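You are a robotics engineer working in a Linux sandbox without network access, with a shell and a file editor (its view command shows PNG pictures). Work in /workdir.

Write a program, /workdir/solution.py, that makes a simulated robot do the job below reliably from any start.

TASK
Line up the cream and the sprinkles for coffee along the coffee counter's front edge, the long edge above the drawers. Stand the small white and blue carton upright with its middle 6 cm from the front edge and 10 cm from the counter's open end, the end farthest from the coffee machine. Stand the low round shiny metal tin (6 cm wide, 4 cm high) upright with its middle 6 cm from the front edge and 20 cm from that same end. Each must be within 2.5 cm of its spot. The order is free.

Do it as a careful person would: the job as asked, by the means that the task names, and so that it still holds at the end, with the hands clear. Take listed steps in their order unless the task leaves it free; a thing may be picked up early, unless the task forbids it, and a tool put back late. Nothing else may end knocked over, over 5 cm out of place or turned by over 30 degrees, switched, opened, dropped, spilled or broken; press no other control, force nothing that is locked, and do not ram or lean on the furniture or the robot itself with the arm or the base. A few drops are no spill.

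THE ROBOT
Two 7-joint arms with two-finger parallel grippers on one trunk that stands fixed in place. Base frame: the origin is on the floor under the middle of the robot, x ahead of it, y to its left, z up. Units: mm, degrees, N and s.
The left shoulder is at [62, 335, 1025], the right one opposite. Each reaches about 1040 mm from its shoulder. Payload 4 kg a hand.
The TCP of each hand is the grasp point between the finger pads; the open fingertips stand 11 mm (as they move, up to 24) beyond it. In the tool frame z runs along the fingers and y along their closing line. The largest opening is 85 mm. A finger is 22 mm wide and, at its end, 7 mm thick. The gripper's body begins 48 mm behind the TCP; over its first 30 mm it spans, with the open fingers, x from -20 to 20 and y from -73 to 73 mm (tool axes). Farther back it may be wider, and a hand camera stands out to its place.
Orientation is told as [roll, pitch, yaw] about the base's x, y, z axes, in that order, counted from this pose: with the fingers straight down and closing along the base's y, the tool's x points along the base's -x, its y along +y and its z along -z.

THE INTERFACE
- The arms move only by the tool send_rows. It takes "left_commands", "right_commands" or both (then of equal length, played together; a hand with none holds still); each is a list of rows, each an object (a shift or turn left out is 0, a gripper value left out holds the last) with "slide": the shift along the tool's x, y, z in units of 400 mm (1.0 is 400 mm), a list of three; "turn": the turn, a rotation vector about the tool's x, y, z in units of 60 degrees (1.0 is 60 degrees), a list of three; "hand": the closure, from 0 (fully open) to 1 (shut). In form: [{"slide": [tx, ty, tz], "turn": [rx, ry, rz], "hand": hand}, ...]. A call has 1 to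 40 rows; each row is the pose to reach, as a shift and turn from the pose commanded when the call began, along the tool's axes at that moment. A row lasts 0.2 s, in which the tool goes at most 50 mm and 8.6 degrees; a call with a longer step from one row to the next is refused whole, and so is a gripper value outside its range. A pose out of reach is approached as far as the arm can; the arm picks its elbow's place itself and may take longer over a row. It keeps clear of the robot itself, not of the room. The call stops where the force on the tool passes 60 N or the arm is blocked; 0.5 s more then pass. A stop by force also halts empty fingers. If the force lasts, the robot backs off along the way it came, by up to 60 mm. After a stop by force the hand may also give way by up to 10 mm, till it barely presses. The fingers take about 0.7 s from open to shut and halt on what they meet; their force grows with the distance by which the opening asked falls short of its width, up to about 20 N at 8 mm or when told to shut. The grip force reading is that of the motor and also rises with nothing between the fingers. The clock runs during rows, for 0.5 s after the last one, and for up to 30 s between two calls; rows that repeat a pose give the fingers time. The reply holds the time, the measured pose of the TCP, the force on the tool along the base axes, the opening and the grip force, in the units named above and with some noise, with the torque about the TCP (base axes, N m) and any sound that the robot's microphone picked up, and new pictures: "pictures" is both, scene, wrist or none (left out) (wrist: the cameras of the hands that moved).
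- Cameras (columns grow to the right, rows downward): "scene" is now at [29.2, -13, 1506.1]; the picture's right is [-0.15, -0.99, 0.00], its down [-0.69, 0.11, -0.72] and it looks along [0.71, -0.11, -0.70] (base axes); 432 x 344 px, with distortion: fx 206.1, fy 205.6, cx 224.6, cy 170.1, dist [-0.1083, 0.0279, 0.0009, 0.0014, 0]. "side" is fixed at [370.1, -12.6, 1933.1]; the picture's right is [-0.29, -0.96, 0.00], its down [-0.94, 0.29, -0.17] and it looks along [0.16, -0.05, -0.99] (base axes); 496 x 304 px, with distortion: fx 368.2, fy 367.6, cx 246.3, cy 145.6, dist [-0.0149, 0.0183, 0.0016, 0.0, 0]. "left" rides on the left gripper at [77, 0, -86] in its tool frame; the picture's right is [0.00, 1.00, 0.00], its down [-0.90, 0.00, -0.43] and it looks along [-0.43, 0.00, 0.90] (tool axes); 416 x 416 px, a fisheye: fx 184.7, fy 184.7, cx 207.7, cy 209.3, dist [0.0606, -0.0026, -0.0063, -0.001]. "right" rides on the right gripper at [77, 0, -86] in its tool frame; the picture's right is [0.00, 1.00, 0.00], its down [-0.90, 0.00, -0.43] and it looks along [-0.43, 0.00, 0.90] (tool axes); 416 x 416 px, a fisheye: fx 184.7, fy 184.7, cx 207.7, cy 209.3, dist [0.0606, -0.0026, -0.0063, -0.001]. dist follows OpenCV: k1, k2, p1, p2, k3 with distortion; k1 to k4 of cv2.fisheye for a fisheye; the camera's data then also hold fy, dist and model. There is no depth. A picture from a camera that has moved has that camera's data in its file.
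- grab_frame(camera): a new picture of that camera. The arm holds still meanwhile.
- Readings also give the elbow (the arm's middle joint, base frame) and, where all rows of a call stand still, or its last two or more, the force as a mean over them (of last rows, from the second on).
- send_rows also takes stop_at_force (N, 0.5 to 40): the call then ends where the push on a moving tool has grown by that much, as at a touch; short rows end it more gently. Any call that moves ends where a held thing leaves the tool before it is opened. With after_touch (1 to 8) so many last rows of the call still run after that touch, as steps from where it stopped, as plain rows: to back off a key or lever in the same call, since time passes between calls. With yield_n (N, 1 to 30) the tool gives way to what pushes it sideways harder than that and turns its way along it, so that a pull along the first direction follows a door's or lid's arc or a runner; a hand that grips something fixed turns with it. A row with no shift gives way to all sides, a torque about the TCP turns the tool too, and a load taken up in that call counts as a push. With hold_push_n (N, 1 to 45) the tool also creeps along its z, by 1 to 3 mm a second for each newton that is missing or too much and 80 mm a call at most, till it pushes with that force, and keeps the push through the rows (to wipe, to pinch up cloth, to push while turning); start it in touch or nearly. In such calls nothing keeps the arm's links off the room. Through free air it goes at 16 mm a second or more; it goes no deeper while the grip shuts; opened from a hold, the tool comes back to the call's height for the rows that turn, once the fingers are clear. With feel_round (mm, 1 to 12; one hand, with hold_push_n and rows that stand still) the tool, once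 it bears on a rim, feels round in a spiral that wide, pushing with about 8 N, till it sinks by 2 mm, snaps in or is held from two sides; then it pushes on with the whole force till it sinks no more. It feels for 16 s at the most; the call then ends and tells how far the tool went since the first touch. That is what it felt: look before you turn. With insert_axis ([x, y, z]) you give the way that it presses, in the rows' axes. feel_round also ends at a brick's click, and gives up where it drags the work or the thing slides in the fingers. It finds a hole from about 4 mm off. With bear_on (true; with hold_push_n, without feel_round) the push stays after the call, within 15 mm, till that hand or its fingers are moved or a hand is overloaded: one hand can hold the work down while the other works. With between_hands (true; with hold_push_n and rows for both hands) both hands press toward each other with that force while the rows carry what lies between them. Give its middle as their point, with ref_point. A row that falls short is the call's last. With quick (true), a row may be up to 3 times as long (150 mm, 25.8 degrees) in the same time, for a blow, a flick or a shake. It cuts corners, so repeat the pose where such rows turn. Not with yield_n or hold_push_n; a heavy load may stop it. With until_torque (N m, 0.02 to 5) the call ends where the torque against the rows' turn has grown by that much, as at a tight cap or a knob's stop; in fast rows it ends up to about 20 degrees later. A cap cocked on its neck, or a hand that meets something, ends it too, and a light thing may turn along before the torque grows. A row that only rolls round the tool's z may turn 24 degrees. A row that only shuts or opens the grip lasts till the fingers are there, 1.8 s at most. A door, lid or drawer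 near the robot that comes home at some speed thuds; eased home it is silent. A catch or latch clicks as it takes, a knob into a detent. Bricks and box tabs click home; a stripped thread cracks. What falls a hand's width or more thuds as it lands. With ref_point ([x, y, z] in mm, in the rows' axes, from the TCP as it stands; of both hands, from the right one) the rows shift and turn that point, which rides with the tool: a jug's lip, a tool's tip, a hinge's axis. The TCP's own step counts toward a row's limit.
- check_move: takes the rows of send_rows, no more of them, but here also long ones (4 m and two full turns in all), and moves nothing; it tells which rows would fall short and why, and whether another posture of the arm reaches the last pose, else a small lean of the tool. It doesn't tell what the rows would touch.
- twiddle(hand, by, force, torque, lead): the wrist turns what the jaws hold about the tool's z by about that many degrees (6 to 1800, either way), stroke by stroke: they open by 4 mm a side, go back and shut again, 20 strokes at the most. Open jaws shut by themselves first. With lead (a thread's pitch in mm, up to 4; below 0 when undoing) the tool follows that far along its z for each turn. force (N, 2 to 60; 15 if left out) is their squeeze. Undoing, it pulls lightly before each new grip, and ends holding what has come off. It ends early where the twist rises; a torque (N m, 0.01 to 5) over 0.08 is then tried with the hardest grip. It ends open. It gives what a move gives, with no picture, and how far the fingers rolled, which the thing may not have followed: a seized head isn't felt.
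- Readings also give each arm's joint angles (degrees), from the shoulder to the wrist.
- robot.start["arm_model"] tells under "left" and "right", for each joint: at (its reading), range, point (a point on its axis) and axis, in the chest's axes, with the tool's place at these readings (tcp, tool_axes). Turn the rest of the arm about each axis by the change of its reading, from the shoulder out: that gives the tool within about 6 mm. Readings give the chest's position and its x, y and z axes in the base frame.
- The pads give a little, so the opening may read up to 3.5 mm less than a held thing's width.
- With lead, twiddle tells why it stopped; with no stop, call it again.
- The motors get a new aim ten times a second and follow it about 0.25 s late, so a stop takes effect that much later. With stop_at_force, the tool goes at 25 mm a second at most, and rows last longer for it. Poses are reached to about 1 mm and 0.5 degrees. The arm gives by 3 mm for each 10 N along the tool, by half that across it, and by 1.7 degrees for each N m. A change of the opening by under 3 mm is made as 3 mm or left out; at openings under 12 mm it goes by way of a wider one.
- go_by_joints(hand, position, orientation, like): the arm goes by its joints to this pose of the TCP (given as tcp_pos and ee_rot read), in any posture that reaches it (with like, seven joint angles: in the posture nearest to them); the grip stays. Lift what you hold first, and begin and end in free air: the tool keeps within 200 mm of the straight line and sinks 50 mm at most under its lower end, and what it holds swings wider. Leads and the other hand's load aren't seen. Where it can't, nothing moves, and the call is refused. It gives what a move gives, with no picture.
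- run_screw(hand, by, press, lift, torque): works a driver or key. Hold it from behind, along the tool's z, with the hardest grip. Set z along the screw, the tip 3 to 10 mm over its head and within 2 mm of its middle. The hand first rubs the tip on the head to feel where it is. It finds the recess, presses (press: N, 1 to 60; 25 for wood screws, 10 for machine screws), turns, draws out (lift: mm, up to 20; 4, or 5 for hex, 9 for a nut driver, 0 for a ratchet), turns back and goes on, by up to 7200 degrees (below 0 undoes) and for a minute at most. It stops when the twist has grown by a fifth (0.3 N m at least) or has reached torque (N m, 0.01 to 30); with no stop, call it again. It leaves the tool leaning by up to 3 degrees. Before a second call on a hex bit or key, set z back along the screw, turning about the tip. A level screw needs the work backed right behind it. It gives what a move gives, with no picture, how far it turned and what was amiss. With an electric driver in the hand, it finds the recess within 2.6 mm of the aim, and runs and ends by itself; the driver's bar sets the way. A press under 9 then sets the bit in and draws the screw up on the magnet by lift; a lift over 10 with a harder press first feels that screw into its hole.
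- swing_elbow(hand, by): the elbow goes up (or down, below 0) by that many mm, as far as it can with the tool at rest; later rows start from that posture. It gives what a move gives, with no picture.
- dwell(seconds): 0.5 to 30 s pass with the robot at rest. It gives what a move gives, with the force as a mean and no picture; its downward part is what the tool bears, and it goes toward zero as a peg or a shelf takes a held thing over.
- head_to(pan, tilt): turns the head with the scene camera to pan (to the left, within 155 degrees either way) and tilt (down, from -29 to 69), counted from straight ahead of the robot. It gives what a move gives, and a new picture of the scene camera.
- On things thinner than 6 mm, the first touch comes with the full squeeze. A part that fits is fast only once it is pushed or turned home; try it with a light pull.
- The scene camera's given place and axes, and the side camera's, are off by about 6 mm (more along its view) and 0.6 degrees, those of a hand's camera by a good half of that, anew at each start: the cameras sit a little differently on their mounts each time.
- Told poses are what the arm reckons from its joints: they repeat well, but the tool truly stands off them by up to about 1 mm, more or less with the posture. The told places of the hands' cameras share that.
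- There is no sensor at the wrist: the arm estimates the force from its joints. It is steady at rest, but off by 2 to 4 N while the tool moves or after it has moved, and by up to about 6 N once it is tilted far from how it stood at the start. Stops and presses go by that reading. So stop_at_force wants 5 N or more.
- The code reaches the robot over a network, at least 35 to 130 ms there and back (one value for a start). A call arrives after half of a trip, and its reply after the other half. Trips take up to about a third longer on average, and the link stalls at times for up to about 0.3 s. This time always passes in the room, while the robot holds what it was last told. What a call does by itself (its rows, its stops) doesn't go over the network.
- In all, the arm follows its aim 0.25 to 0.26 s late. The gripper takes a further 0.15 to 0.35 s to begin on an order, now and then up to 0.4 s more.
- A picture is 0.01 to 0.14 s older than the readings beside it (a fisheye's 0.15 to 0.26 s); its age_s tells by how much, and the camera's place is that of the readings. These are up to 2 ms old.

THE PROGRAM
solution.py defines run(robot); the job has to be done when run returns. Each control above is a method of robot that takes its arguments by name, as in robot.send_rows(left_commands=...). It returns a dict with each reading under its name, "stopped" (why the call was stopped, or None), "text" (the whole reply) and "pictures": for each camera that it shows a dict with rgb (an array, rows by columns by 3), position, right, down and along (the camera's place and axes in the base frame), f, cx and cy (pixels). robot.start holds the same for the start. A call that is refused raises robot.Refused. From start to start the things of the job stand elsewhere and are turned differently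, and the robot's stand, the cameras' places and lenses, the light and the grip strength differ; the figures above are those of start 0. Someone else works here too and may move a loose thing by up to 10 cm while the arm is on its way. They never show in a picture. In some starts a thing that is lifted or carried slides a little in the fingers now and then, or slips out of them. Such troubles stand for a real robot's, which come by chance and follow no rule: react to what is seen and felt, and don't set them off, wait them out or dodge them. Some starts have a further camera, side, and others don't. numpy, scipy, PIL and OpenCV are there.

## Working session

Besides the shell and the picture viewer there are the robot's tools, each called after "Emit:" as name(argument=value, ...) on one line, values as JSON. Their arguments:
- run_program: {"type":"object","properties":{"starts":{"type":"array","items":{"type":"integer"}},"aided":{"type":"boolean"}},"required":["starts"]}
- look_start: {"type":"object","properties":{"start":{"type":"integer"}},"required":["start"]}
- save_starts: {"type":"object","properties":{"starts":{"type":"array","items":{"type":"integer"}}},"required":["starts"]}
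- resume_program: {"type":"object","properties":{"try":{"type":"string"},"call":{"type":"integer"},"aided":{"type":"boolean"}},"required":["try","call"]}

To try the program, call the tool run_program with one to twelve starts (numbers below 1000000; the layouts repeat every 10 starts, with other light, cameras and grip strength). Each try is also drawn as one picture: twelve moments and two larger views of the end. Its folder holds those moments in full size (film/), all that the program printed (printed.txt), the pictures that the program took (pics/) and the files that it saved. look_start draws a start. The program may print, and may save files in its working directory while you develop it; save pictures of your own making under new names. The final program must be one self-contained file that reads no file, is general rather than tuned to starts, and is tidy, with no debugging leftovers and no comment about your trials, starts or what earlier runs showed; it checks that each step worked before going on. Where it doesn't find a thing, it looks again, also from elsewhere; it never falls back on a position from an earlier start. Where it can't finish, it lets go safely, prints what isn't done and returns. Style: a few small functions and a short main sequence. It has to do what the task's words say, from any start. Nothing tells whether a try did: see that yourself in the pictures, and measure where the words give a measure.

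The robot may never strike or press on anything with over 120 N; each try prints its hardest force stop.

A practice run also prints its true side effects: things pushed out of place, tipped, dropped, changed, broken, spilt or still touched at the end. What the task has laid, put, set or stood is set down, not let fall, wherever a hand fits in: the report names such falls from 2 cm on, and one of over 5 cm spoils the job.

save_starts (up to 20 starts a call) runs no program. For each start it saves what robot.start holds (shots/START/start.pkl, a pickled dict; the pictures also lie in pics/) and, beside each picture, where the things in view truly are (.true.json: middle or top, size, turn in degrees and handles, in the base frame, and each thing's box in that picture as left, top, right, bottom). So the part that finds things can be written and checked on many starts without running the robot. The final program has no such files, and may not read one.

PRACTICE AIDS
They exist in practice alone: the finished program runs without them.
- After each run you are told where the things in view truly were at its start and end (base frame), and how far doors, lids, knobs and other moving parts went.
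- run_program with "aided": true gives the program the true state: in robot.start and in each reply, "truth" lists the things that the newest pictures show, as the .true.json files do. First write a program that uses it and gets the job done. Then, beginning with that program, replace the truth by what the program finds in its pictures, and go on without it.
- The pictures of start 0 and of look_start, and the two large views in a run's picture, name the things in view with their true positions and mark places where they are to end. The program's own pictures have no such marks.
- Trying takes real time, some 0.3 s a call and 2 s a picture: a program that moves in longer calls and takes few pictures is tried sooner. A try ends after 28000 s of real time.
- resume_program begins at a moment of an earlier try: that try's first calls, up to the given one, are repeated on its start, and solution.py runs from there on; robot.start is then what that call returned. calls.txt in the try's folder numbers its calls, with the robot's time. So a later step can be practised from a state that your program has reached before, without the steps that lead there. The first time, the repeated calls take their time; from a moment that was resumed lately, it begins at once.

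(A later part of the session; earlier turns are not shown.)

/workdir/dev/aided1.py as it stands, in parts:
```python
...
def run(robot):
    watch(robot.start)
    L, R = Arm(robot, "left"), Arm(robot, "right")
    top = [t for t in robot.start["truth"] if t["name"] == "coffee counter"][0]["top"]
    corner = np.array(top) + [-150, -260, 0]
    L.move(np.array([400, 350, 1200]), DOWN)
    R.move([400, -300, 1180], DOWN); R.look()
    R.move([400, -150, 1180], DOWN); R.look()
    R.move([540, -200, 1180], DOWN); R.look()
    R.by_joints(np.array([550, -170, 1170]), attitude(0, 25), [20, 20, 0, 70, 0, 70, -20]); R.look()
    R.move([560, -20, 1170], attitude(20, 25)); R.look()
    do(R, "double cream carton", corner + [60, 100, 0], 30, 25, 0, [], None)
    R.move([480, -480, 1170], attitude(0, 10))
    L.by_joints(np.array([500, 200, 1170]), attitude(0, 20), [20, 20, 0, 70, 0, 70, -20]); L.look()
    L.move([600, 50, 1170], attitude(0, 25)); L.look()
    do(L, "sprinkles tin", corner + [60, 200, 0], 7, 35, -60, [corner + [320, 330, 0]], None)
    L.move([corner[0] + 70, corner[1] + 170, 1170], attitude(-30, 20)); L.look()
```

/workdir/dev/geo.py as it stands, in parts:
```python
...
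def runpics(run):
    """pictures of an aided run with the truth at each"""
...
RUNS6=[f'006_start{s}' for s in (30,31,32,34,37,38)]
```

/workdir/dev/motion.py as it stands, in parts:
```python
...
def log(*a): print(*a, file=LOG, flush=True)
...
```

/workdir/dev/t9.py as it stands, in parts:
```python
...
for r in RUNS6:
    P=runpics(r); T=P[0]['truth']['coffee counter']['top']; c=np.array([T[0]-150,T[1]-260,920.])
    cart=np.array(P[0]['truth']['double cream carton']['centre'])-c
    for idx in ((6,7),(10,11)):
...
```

View /workdir/dev/m_a.png

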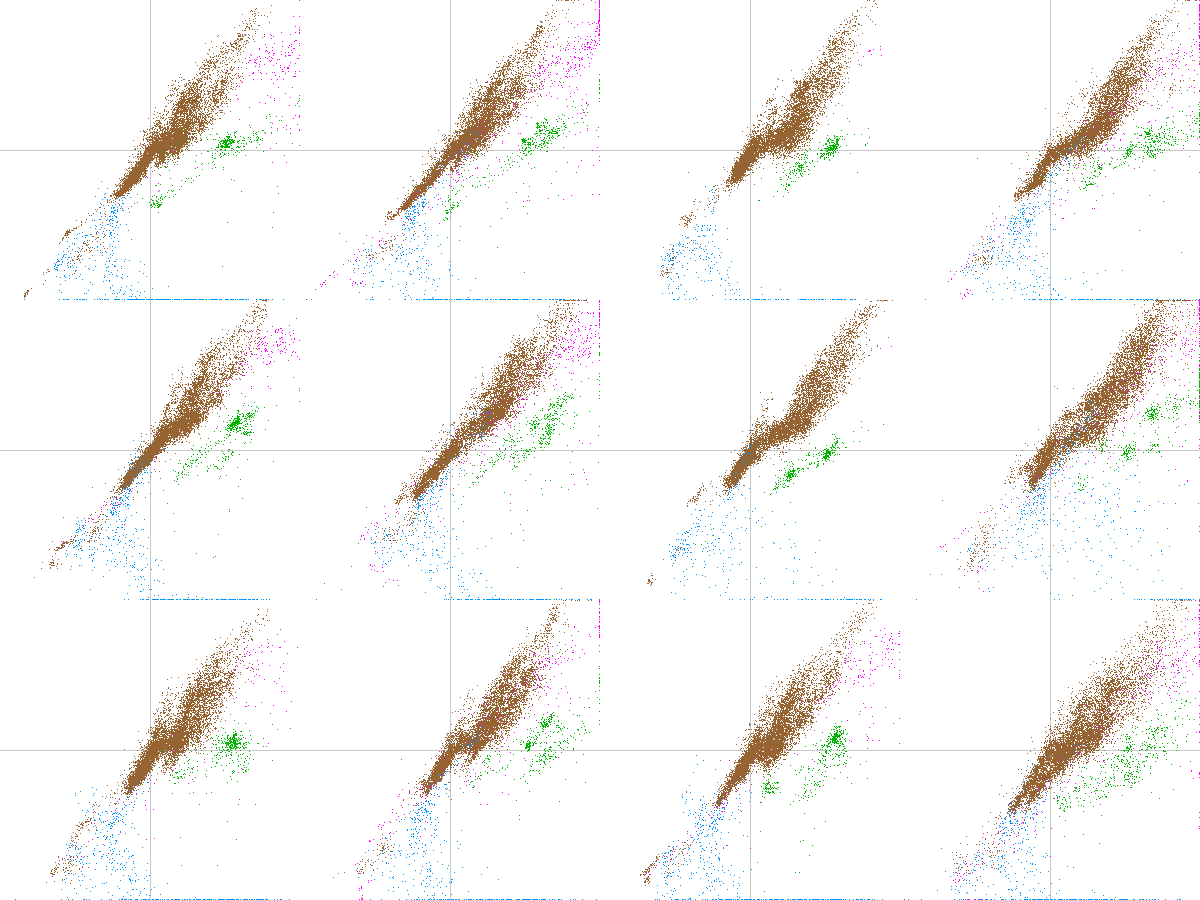

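```bash
cd /workdir && cat > dev/main.py <<'E'
"""Stands the cream carton and the sprinkles tin on their spots along the counter's front edge.

The hand cameras find the counter's corner, the two things and the free room round them. Each thing is
carried low over the counter in short steps, watched for slipping, and set down by touch.
Lengths are in mm and angles in degrees, in the robot's base frame.
"""
from collections import namedtuple
from itertools import combinations, product

import cv2
import numpy as np
from scipy import ndimage
from scipy.spatial.transform import Rotation

UP = np.array([0.0, 0.0, 1.0])
FINGERS_DOWN = np.diag([-1.0, 1.0, -1.0])
OPENING, FINGERTIP = 85, 11
WRIST, WRIST_REACH = 310, (275, 712)    # how far the wrist is behind the TCP, and may be from the shoulder
REST = {"left": (430, 330, 1200), "right": (430, -360, 1200)}
REST_POSTURE = [0, 20, 0, 70, 0, 90, 0]
HOVER, LIFT = 190, 25                   # heights over the counter: of the empty hand, of a carried thing's foot
ON_SPOT, MOVED, SLIPPED = 15, 12, 10    # tolerances
MATCH = 0.4                             # least score of a fitted outline
TRIES = 7                               # for each thing

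# The open hand with camera and wrist as cross-sections: tool z, least and greatest tool x, half the width.
HAND = np.array([(x, y, z)
                 for z, back, front, half in [(15, -11, 11, 52), (-10, -12, 12, 62), (-30, -18, 18, 70),
                                              (-48, -20, 20, 73), (-78, -30, 30, 65), (-86, -38, 100, 30),
                                              (-130, -42, 42, 42), (-170, -46, 85, 47), (-230, -46, 46, 46),
                                              (-310, -46, 46, 46)]
                 for x in np.linspace(back, front, 4) for y in np.linspace(-half, half, 5)])

# Survey poses of each hand: distance from the front edge, distance from the open end, tilt.
SURVEY = {"right": [(60, 110, 5), (220, 140, 25), (130, 340, 15)],
          "left": [(60, 540, 5), (220, 340, 30), (220, 540, 30)]}


# ---------------------------------------------------------------- the things
# Colours are logarithms of red, green and blue, taken relative to the wood in the same picture.

def yellowness(colour):
    return colour[..., :2].mean(-1) - colour[..., 2]


def gold(colour):
    return np.clip((yellowness(colour) - 0.35) / 0.25, 0, 1)


def blue(colour):
    return np.clip((colour[..., 2] - colour[..., 0] - 0.8) / 0.4, 0, 1)


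def white_or_blue(colour):
    white = np.clip((-yellowness(colour) - 0.1) / 0.1, 0, 1) * (colour[..., 2] > 0)
    return np.maximum(white, blue(colour))


# look: the colour of its upper face; outline: signed distance from that face's rim; face: that face's height;
# grip: the height at which it is held; turn: the step between its grasps; spot: where it is to go, from the
# front edge and from the open end. A carton that has fallen over is first stood up well away from the edges.
Thing = namedtuple("Thing", "name look outline width face height grip turn spot")
CARTON = Thing("carton", blue, lambda a, b: np.maximum(abs(a), abs(b)) - 28.5, 57, 120, 136, 95, 90, (60, 100))
FALLEN = Thing("carton", white_or_blue, lambda a, b: np.maximum(abs(a) - 60, abs(b) - 28.5),
               57, 57, 57, 30, 180, (150, 120))
TIN = Thing("tin", gold, lambda a, b: np.hypot(a, b) - 31, 62, 42, 42, 27, 15, (60, 200))

Sighting = namedtuple("Sighting", "thing foot yaw score")
Grasp = namedtuple("Grasp", "arm azimuth tilt")


# ---------------------------------------------------------------- geometry

def about_z(angle):
    return Rotation.from_euler("z", angle, degrees=True).as_matrix()


def attitude(azimuth, tilt):
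    """Tool axes with the fingers tilted from straight down toward the azimuth, and the camera on that side."""
    return Rotation.from_euler("zyz", [180, -tilt, azimuth], degrees=True).as_matrix() @ FINGERS_DOWN


def nearest(angle, wanted, period=360):
    """The angle, shifted by whole periods to lie nearest to the wanted one."""
    return wanted + (angle - wanted + period / 2) % period - period / 2


def plane(centre, reach, step):
    """A level square grid of points."""
    ticks = np.arange(-reach, reach + step / 2, step)
    return np.stack(np.meshgrid(ticks, ticks, [0.0], indexing="ij"), -1)[:, :, 0] + centre


class Counter(namedtuple("Counter", "corner yaw")):
    """The counter's top, counted from the corner between its front edge and its open end."""

    def point(self, from_front, from_end, height=0):
        return self.corner + about_z(self.yaw) @ [from_front, from_end, height]

    def margin(self, points):
        """How far the points lie inside those two edges."""
        return ((points - self.corner) @ about_z(self.yaw))[..., :2].min(-1)


# ---------------------------------------------------------------- the arms

class Arm:
    """One arm, steered by the place of its TCP and the azimuth and tilt of its fingers."""

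    def __init__(self, robot, side):
        self.robot, self.side, self.reply, self.azimuth = robot, side, robot.start, 0.0
        self.shoulder = np.add(robot.start["chest position"], robot.start["arm_model"][side]["point"][1])

    def note(self, reply):
        self.reply = reply
        self.place = np.array(reply[f"{self.side}_tcp_pos"])
        self.axes = Rotation.from_euler("xyz", reply[f"{self.side}_ee_rot"], degrees=True).as_matrix() @ FINGERS_DOWN
        self.width = reply[f"{self.side}_width"]
        self.azimuth = nearest(np.degrees(np.arctan2(self.axes[0, 1], -self.axes[1, 1])), self.azimuth)
        fingers = self.axes[:, 2] @ about_z(self.azimuth)
        self.tilt = np.degrees(np.arctan2(fingers[0], -fingers[2]))

    def send(self, rows, **options):
        self.note(self.robot.send_rows(**{f"{self.side}_commands": rows}, **options))

    def go(self, place, azimuth=None, tilt=None, step=40, **options):
        """Moves straight to the pose; tells whether it got there."""
        start = np.array([*self.place, self.azimuth, self.tilt])
        end = np.array([*place, self.azimuth if azimuth is None else azimuth, self.tilt if tilt is None else tilt])
        count = int(max(np.linalg.norm(end[:3] - start[:3]) / step, np.linalg.norm(end[3:] - start[3:]) / 7.5)) + 1
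        poses = np.linspace(start, end, count + 1)[1:]
        for first in range(0, count, 20):
            self.send([{"slide": list((pose[:3] - self.place) @ self.axes / 400),
                        "turn": list(Rotation.from_matrix(self.axes.T @ attitude(*pose[3:])).as_rotvec(True) / 60)}
                       for pose in poses[first:first + 20]], **options)
            if self.reply["stopped"]:
                return False
        return np.linalg.norm(self.place - end[:3]) < 8

    def grip(self, opening):
        self.send([{"hand": 1 - opening / OPENING}] * 3)

    def take_posture(self):
        """Goes by its joints to the rest pose, with the elbow up and the wrist in the middle of its range."""
        self.azimuth = 0.0
        self.note(self.robot.go_by_joints(hand=self.side, position=list(REST[self.side]), orientation=[0, 0, 180],
                                          like=REST_POSTURE))

    def rest(self):
        self.go(REST[self.side], 0, 0)
        swivel, lean = self.reply[f"{self.side}_joint angles"][:2]
        if abs(swivel) > 45 or lean < 0:
            self.take_posture()

    def look(self):
        """A picture from the hand's camera, once the arm has settled."""
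        self.note(self.robot.dwell(seconds=0.5))
        return View(self.robot.grab_frame(camera=self.side)["pictures"][self.side])

    def bearing(self, point):
        offset = point - self.shoulder
        return np.degrees(np.arctan2(offset[1], offset[0]))

    def reaches(self, places, axes):
        distance = np.linalg.norm(places - WRIST * axes[..., 2] - self.shoulder, axis=-1)
        return np.all((distance > WRIST_REACH[0]) & (distance < WRIST_REACH[1]))

    def holds(self, thing):
        return abs(self.width - thing.width) < 6


# ---------------------------------------------------------------- seeing

class View:
    """A fisheye picture whose colours can be read at points in the room."""

    def __init__(self, picture):
        self.camera, self.eye = picture, np.array(picture["position"])
        logs = np.log(cv2.GaussianBlur(picture["rgb"].astype(np.float32), (0, 0), 0.7) + 4)
        self.image = logs - np.median(logs[logs[..., 0] >= np.percentile(logs[..., 0], 60)], axis=0)

    def colours(self, points):
        camera = self.camera
        x, y, z = (np.dot(points - self.eye, camera[axis]) for axis in ("right", "down", "along"))
        radius = np.hypot(x, y) + 1e-9
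        angle = np.minimum(np.arctan2(radius, z), 1.4)
        scale = angle * np.polyval([*camera["dist"][::-1], 1], angle ** 2) / radius
        columns, rows = camera["cx"] + camera["f"] * scale * x, camera["cy"] + camera["fy"] * scale * y
        return cv2.remap(self.image, np.float32(columns), np.float32(rows), cv2.INTER_LINEAR, borderValue=(-3, -3, -3))


def evidence(views, look, points):
    """How much the points have that look, over all views. Black, as of the hand's own fingers, doesn't count."""
    colours = np.array([view.colours(points) for view in views])
    lit = colours.max(-1) > -1.1
    return (look(colours) * lit).sum(0) / np.maximum(lit.sum(0), 1)


def match_outline(image, points, outline, yaws, size, band):
    """The place, yaw and score of the outline that best parts a full inside from an empty outside."""
    step = points[1, 0, 0] - points[0, 0, 0]
    best = (None, 0.0, -np.inf)
    for yaw in yaws:
        local = plane(0, step * (size // step), step) @ about_z(yaw)
        distance = outline(local[..., 0], local[..., 1])
        weight = np.clip(distance / step, -1, 1) * np.clip((band - abs(distance)) / step, 0, 1)
        inside, outside = np.maximum(-weight, 0), np.maximum(weight, 0)
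        scores = cv2.filter2D(np.float32(image), -1, inside / inside.sum() - outside / outside.sum(),
                              borderType=cv2.BORDER_CONSTANT)
        if scores.max() > best[2]:
            best = (points[np.unravel_index(scores.argmax(), scores.shape)], yaw, float(scores.max()))
    return best


def fit(views, thing, near, reach):
    """The best fit of the thing within reach of a point, its foot level with that point."""
    points = plane(near + thing.face * UP, reach, max(1, reach / 150))
    yaws = [0] if thing is TIN else np.arange(0, thing.turn, 3)
    face, yaw, score = match_outline(evidence(views, thing.look, points), points, thing.outline, yaws, 80, 9)
    return Sighting(thing, face - thing.face * UP, yaw, score)


def find(views, thing, counter):
    """Where the thing is on the counter, or None. The carton may also be found lying."""
    middle = counter.point(280, 350)
    found = fit(views, thing, middle, 360)
    if found.score < MATCH and thing is CARTON:
        points = plane(middle + FALLEN.face * UP, 360, 3)
        amount = cv2.GaussianBlur(evidence(views, blue, points) * (counter.margin(points) > 0), (0, 0), 8)
        bluest = points[np.unravel_index(amount.argmax(), amount.shape)]
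        found = fit(views, FALLEN, bluest - FALLEN.face * UP, 150)
    return found if found.score > MATCH and counter.margin(found.foot) > 0 else None


def level_of_top(views, centre):
    """The height at which the wood grain of the views coincides."""
    def agreement(height):
        grains = []
        for view in views:
            grey = view.colours(plane([*centre, height], 220, 2)).mean(-1)
            grain = grey - cv2.GaussianBlur(grey, (0, 0), 3)
            grains.append(grain / np.sqrt(cv2.GaussianBlur(grain ** 2, (0, 0), 6) + 1e-4))
        return sum(np.mean(one * other) for one, other in combinations(grains, 2))
    return max(np.arange(800.0, 1040.0, 3), key=agreement)


def outline_counter(views, centre):
    """The counter, a bare place on it and a score. Its top looks the same in all views; the floor shifts."""
    points = plane([*centre, level_of_top(views, centre)], 340, 2)
    colours = np.array([view.colours(points) for view in views])
    lit = colours.mean(-1).min(0) > -1.2
    colours -= np.median((colours - colours[0])[:, lit], axis=1)[:, None, None]
    same = np.clip(2 - np.sqrt(colours.var(0).sum(-1)) / 0.06, 0, 1) * lit
    corner, yaw, score = match_outline(same, points, lambda a, b: np.maximum(-a, -b), np.arange(-20, 21), 220, 25)
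    barest = cv2.blur(same, (90, 90)).argmax()
    return Counter(corner, yaw), points.reshape(-1, 3)[barest], score


def bare_wood(views, points):
    """For each view, where it shows bare counter: the colour of wood, and the same as in another view."""
    colours = np.array([cv2.medianBlur(view.colours(points), 3) for view in views])
    lit = colours.mean(-1) > -1.1
    for colour, seen in zip(colours, lit):
        colour -= np.median(colour[seen], axis=0)
    yellow = yellowness(colours)
    wood = lit & (abs(yellow - 0.05) < 0.2) & (colours[..., 0] - colours[..., 1] - yellow / 2 > -0.045)
    bare = np.zeros_like(wood)
    for one, other in combinations(range(len(views)), 2):
        both = wood[one] & wood[other]
        if both.any():
            change = colours[one] - colours[other]
            change -= np.median(change[both], axis=0)
            bare[[one, other]] |= both & (abs(change.mean(-1)) < 0.2) & (np.ptp(change, axis=-1) < 0.06)
    return ndimage.binary_opening(ndimage.binary_closing(bare, np.ones((1, 3, 3))), np.ones((1, 5, 5)))


class Room:
    """The free room over the counter: all that lies on or above a line of sight to bare wood."""
    CELL = 5

    def __init__(self, views, counter, sighting):
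        points = plane(counter.point(300, 480), 520, self.CELL)
        self.origin, levels = points[0, 0], np.arange(self.CELL, 330, self.CELL)
        taken = np.ones((*points.shape[:2], len(levels)), bool)
        for view, bare in zip(views, bare_wood(views, points)):
            above = view.eye[2] - self.origin[2]
            for index, level in enumerate(levels[levels < above - 30]):
                ground = view.eye + (points - view.eye) * above / (above - level)
                cells = np.moveaxis((ground - self.origin)[..., :2] / self.CELL, -1, 0)
                taken[..., index] &= ~ndimage.map_coordinates(bare, cells, order=0)
        own = (points - sighting.foot) @ about_z(sighting.yaw)
        taken[(sighting.thing.outline(own[..., 0], own[..., 1]) < 18) | (counter.margin(points) < 30)] = False
        self.distance = ndimage.distance_transform_edt(~np.logical_and.accumulate(taken, axis=2)) * self.CELL

    def crowding(self, points):
        """A cost that grows as the points come near anything but the thing to be moved."""
        cells = np.moveaxis((points - self.origin) / self.CELL - UP, -1, 0)
        return np.exp(-ndimage.map_coordinates(self.distance, cells, order=1, mode="nearest") / 8).sum(-1)


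# ---------------------------------------------------------------- planning

def over(grip, axes, rise):
    """The place on the way in to a grip that lies so much higher: above it, and somewhat back."""
    away = UP - 0.4 * axes[:, 2]
    return grip + away * rise / away[2]


def plan_grasp(arms, room, sighting):
    """The arm and attitude that reach the thing with the most room to spare, or None."""
    thing, grip = sighting.thing, sighting.foot + sighting.thing.grip * UP
    turns, tilts = ([0], [-25, -15]) if thing is FALLEN else (range(0, 360, thing.turn), range(20, 61, 5))
    options = []
    for arm, turn, tilt in product(arms, turns, tilts):
        azimuth = nearest(sighting.yaw + turn, arm.bearing(grip))
        twist, axes = abs(azimuth - arm.bearing(grip)), attitude(azimuth, tilt)
        if (twist < 80 or thing is FALLEN) and arm.reaches(np.array([grip, over(grip, axes, HOVER - thing.grip)]), axes):
            effort = (twist + 1.5 * abs(tilt) + np.linalg.norm(grip - arm.shoulder) / 3) / 400
            options.append((room.crowding(grip + HAND @ axes.T) + effort, Grasp(arm, azimuth, tilt)))
    return min(options, key=lambda option: option[0])[1] if options else None


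def plan_carry(room, counter, sighting, grasp):
    """Poses (x, y, z, azimuth, tilt) on a free curve that would slide the thing to its spot, or None."""
    thing, arm = sighting.thing, grasp.arm
    grip, goal = sighting.foot + thing.grip * UP, counter.point(*thing.spot)
    section = plane(0, 60, 15).reshape(-1, 3)
    section = section[thing.outline(section[:, 0], section[:, 1]) < 4] @ about_z(grasp.azimuth).T
    load = np.vstack([section + (z - thing.grip) * UP for z in (0, thing.face)]) @ attitude(*grasp[1:])
    pitch = 90 if thing is FALLEN else 0
    share = np.linspace(0, 1, int(np.linalg.norm((goal - grip)[:2]) / 25 + pitch / 12) + 2)[:, None]
    options = []
    for azimuth in counter.yaw + np.arange(-90, 91, min(thing.turn, 90)):
        angles = grasp[1:] + share * [azimuth - grasp.azimuth, pitch]
        axes = np.array([attitude(*pair) for pair in angles])
        body = np.vstack([load, HAND]) @ axes.transpose(0, 2, 1)
        for bend in plane(0, 180, 60).reshape(-1, 3):
            places = grip + share * (goal - grip) + 2 * share * (1 - share) * bend
            places[:, 2] = goal[2] - body[:, :len(load), 2].min(1)
            inside = counter.margin(places)
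            if arm.reaches(places + LIFT * UP, axes) and inside.min() >= min(inside[0], inside[-1]):
                crowding = room.crowding(places[:, None] + body)
                effort = (abs(azimuth - arm.bearing(goal)) + np.linalg.norm(bend) / 3) / 400
                options.append((crowding.mean() + crowding[-1] + effort, np.hstack([places, angles])))
    return min(options, key=lambda option: option[0])[1] if options else None


# ---------------------------------------------------------------- doing

def touch_down(arm, lowest):
    """Lowers the hand gently until it bears, or down to that height. A stop counts once it repeats."""
    for _ in range(4):
        height = arm.place[2]
        arm.go([*arm.place[:2], lowest], step=5, stop_at_force=6)
        if arm.place[2] < lowest + 10 or arm.place[2] > height - 2:
            break
    return arm.place[2] > lowest + 2


def find_counter(arm):
    """Finds the counter's corner by sight and its height by touch; None if that fails from several places."""
    for centre in ((420, -200), (420, -300), (500, -150)):
        views = []
        for offset in ((-40, -65), (-40, 65), (40, 65), (40, -65)):
            arm.go([*np.add(centre, offset), 1190], 0, 0)
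            views.append(arm.look())
        counter, bare, score = outline_counter(views, np.add(centre, (60, 0)))
        if score > 0.6 and arm.go(bare + HOVER * UP) and arm.go(bare + 40 * UP, step=25):
            touched = touch_down(arm, bare[2] - 15)
            level = arm.place[2] - FINGERTIP
            arm.go(bare + HOVER * UP)
            if touched and abs(level - bare[2]) < 18:
                return Counter(np.array([*counter.corner[:2], level]), counter.yaw)
    return None


def survey(arms, counter, shift):
    """Views of the counter from both hands; the shift moves all the viewpoints along the front edge."""
    views = []
    for arm in arms:
        for from_front, from_end, tilt in SURVEY[arm.side]:
            arm.go(counter.point(from_front, from_end + shift, 250), counter.yaw, tilt)
            views.append(arm.look())
        arm.rest()
    return views


def point_to_cap(views, sighting):
    """The lying carton's sighting with its yaw toward the end from which the cap sticks out."""
    def cap(yaw):
        patch = plane([68, 0, FALLEN.grip + 5], 4, 2) * [1, 2, 1] @ about_z(yaw).T + sighting.foot
        return sum(evidence([view], white_or_blue, patch).mean() for view in views)
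    return sighting._replace(yaw=max(sighting.yaw, sighting.yaw + 180, key=cap))


def pick(sighting, grasp):
    """Comes down on the thing in stages, looking at each, and grips it. Fails if it has been moved."""
    thing, (arm, azimuth, tilt), foot = sighting.thing, grasp, sighting.foot
    stages = ((HOVER, {}), (thing.height + 32, {"step": 25}), (thing.grip, {"step": 5, "stop_at_force": 10}))
    for height, manner in stages:
        place = over(foot + thing.grip * UP, attitude(azimuth, tilt), height - thing.grip)
        if not arm.go(place, azimuth, tilt, **manner):
            return False
        seen = fit([arm.look()], thing, foot, 100)
        if seen.score < MATCH or np.linalg.norm(seen.foot - foot) > MOVED:
            return False
        foot = seen.foot
        if thing is not TIN:
            azimuth = nearest(seen.yaw, azimuth, thing.turn)
    arm.grip(thing.width - 14)
    return arm.holds(thing)


def hold_in_hand(arm, thing):
    """Where the held thing's foot is, from the TCP: ahead, across and up."""
    view = arm.look()
    fits = [fit([view], thing, arm.place - (thing.grip + sag) * UP, 60) for sag in range(-9, 31, 3)]
    return (max(fits, key=lambda seen: seen.score).foot - arm.place) @ about_z(arm.azimuth)


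def carry(arm, thing, poses):
    """Carries the thing along the poses, stopping short if it slips, and sets it down if it is still held."""
    watched = thing is not FALLEN
    hold = watched and hold_in_hand(arm, thing)
    for pose in poses:
        arrived = arm.go(pose[:3] + LIFT * UP, *pose[3:], step=10)
        if not (arrived and arm.holds(thing)) or watched and np.linalg.norm(hold_in_hand(arm, thing) - hold) > SLIPPED:
            print(f"The {thing.name} slipped or was held up on the way.")
            break
    if arm.holds(thing):
        touch_down(arm, pose[2] - 5)


def let_go(arm, counter):
    """Opens the hand and withdraws it the way it came in."""
    arm.grip(OPENING)
    rise = counter.corner[2] + HOVER - arm.place[2]
    if rise > 0:
        arm.go(over(arm.place, arm.axes, rise), step=20)
    arm.rest()


def move(arms, counter, views, sighting):
    """One try at bringing the thing to its spot."""
    if sighting.thing is FALLEN:
        sighting = point_to_cap(views, sighting)
    room = Room(views, counter, sighting)
    grasp = plan_grasp(arms, room, sighting)
    poses = grasp and plan_carry(room, counter, sighting, grasp)
    if poses is None:
        print(f"The {sighting.thing.name} is out of reach.")
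        return
    try:
        if pick(sighting, grasp):
            poses[0, :2] = grasp.arm.place[:2]
            carry(grasp.arm, sighting.thing, poses)
    except grasp.arm.robot.Refused as refusal:
        print(f"A move was refused: {refusal}")
        if grasp.arm.holds(sighting.thing):
            touch_down(grasp.arm, poses[0, 2] - 5)
    let_go(grasp.arm, counter)


def on_spot(sighting, counter):
    return (sighting is not None and sighting.thing is not FALLEN
            and np.linalg.norm(sighting.foot - counter.point(*sighting.thing.spot)) < ON_SPOT)


def line_up(arms, counter):
    """Surveys and moves until one survey shows both things on their spots; gives the things that aren't."""
    tries, shift = {CARTON: 0, TIN: 0}, 0
    while True:
        views = survey(arms, counter, shift)
        found = {thing: find(views, thing, counter) for thing in tries}
        undone = [thing for thing in tries if not on_spot(found[thing], counter)]
        thing = next((thing for thing in undone if tries[thing] < TRIES), None)
        if thing is None:
            return undone
        tries[thing] += 1
        shift = 0 if found[thing] else 45 * (-1) ** tries[thing]
        if found[thing]:
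            move(arms, counter, views, found[thing])


def run(robot):
    left, right = arms = Arm(robot, "left"), Arm(robot, "right")
    undone = [CARTON, TIN]
    try:
        for arm in arms:
            arm.take_posture()
        counter = find_counter(right)
        right.rest()
        if counter is None:
            print("The counter's corner was not found.")
        else:
            undone = line_up(arms, counter)
    except robot.Refused as refusal:
        print(f"A move was refused: {refusal}")
    for thing in undone:
        print(f"Not done: the {thing.name} was not seen standing on its spot.")
    if not undone:
        print("Done: the carton and the tin stand on their spots.")
E
cat > dev/e1.py <<'E'
from geo import *
import main as M, time
for r in RUNS6:
    P=runpics(r); tr=P[0]['truth']; T=tr['coffee counter']['top']; c=np.array([T[0]-150,T[1]-260,920.])
    V=[M.View(p) for p in P]
    t=time.time(); C,bare,sc=M.outline_counter(V[:4],(500,-200))
    print(r,'corner',np.round(C.corner-c),C.yaw,round(sc,2),'bare',np.round(bare-c),round(time.time()-t,1))
    C=M.Counter(c,0); views=[V[i] for i in (4,7,5,8,10,11)]
    for th,n in ((M.CARTON,'double cream carton'),(M.TIN,'sprinkles tin')):
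        t=time.time(); s=M.find(views,th,C); t1=time.time()
        room=M.Room(views,C,s); t2=time.time()
        class R: start=start(0)
        arms=[M.Arm(R,'left'),M.Arm(R,'right')]
        g=M.plan_grasp(arms,room,s); poses=M.plan_carry(room,C,s,g)
        print('   ',th.name,np.round(s.foot[:2]-tr[n]['centre'][:2],1),round(M.nearest(s.yaw-tr[n]['yaw'],0,90)),round(s.score,2),g.arm.side,g[1:],np.round(poses[len(poses)//2]-[*c,0,0]),poses[-1,3],np.round([t1-t,t2-t1,time.time()-t2],1))
E
cd dev && python3 e1.py
```

```text
006_start30 corner [ 6. 10.  3.] -1 0.86 bare [100. 200.   3.] 3.9Traceback (most recent call last):
  File "/workdir/dev/e1.py", line 11, in <module>
    room=M.Room(views,C,s); t2=time.time()
  File "/workdir/dev/main.py", line 291, in __init__
    own = (points - sighting.foot) @ about_z(sighting.yaw)
                    ^^^^^^^^^^^^^
AttributeError: 'NoneType' object has no attribute 'foot'
```

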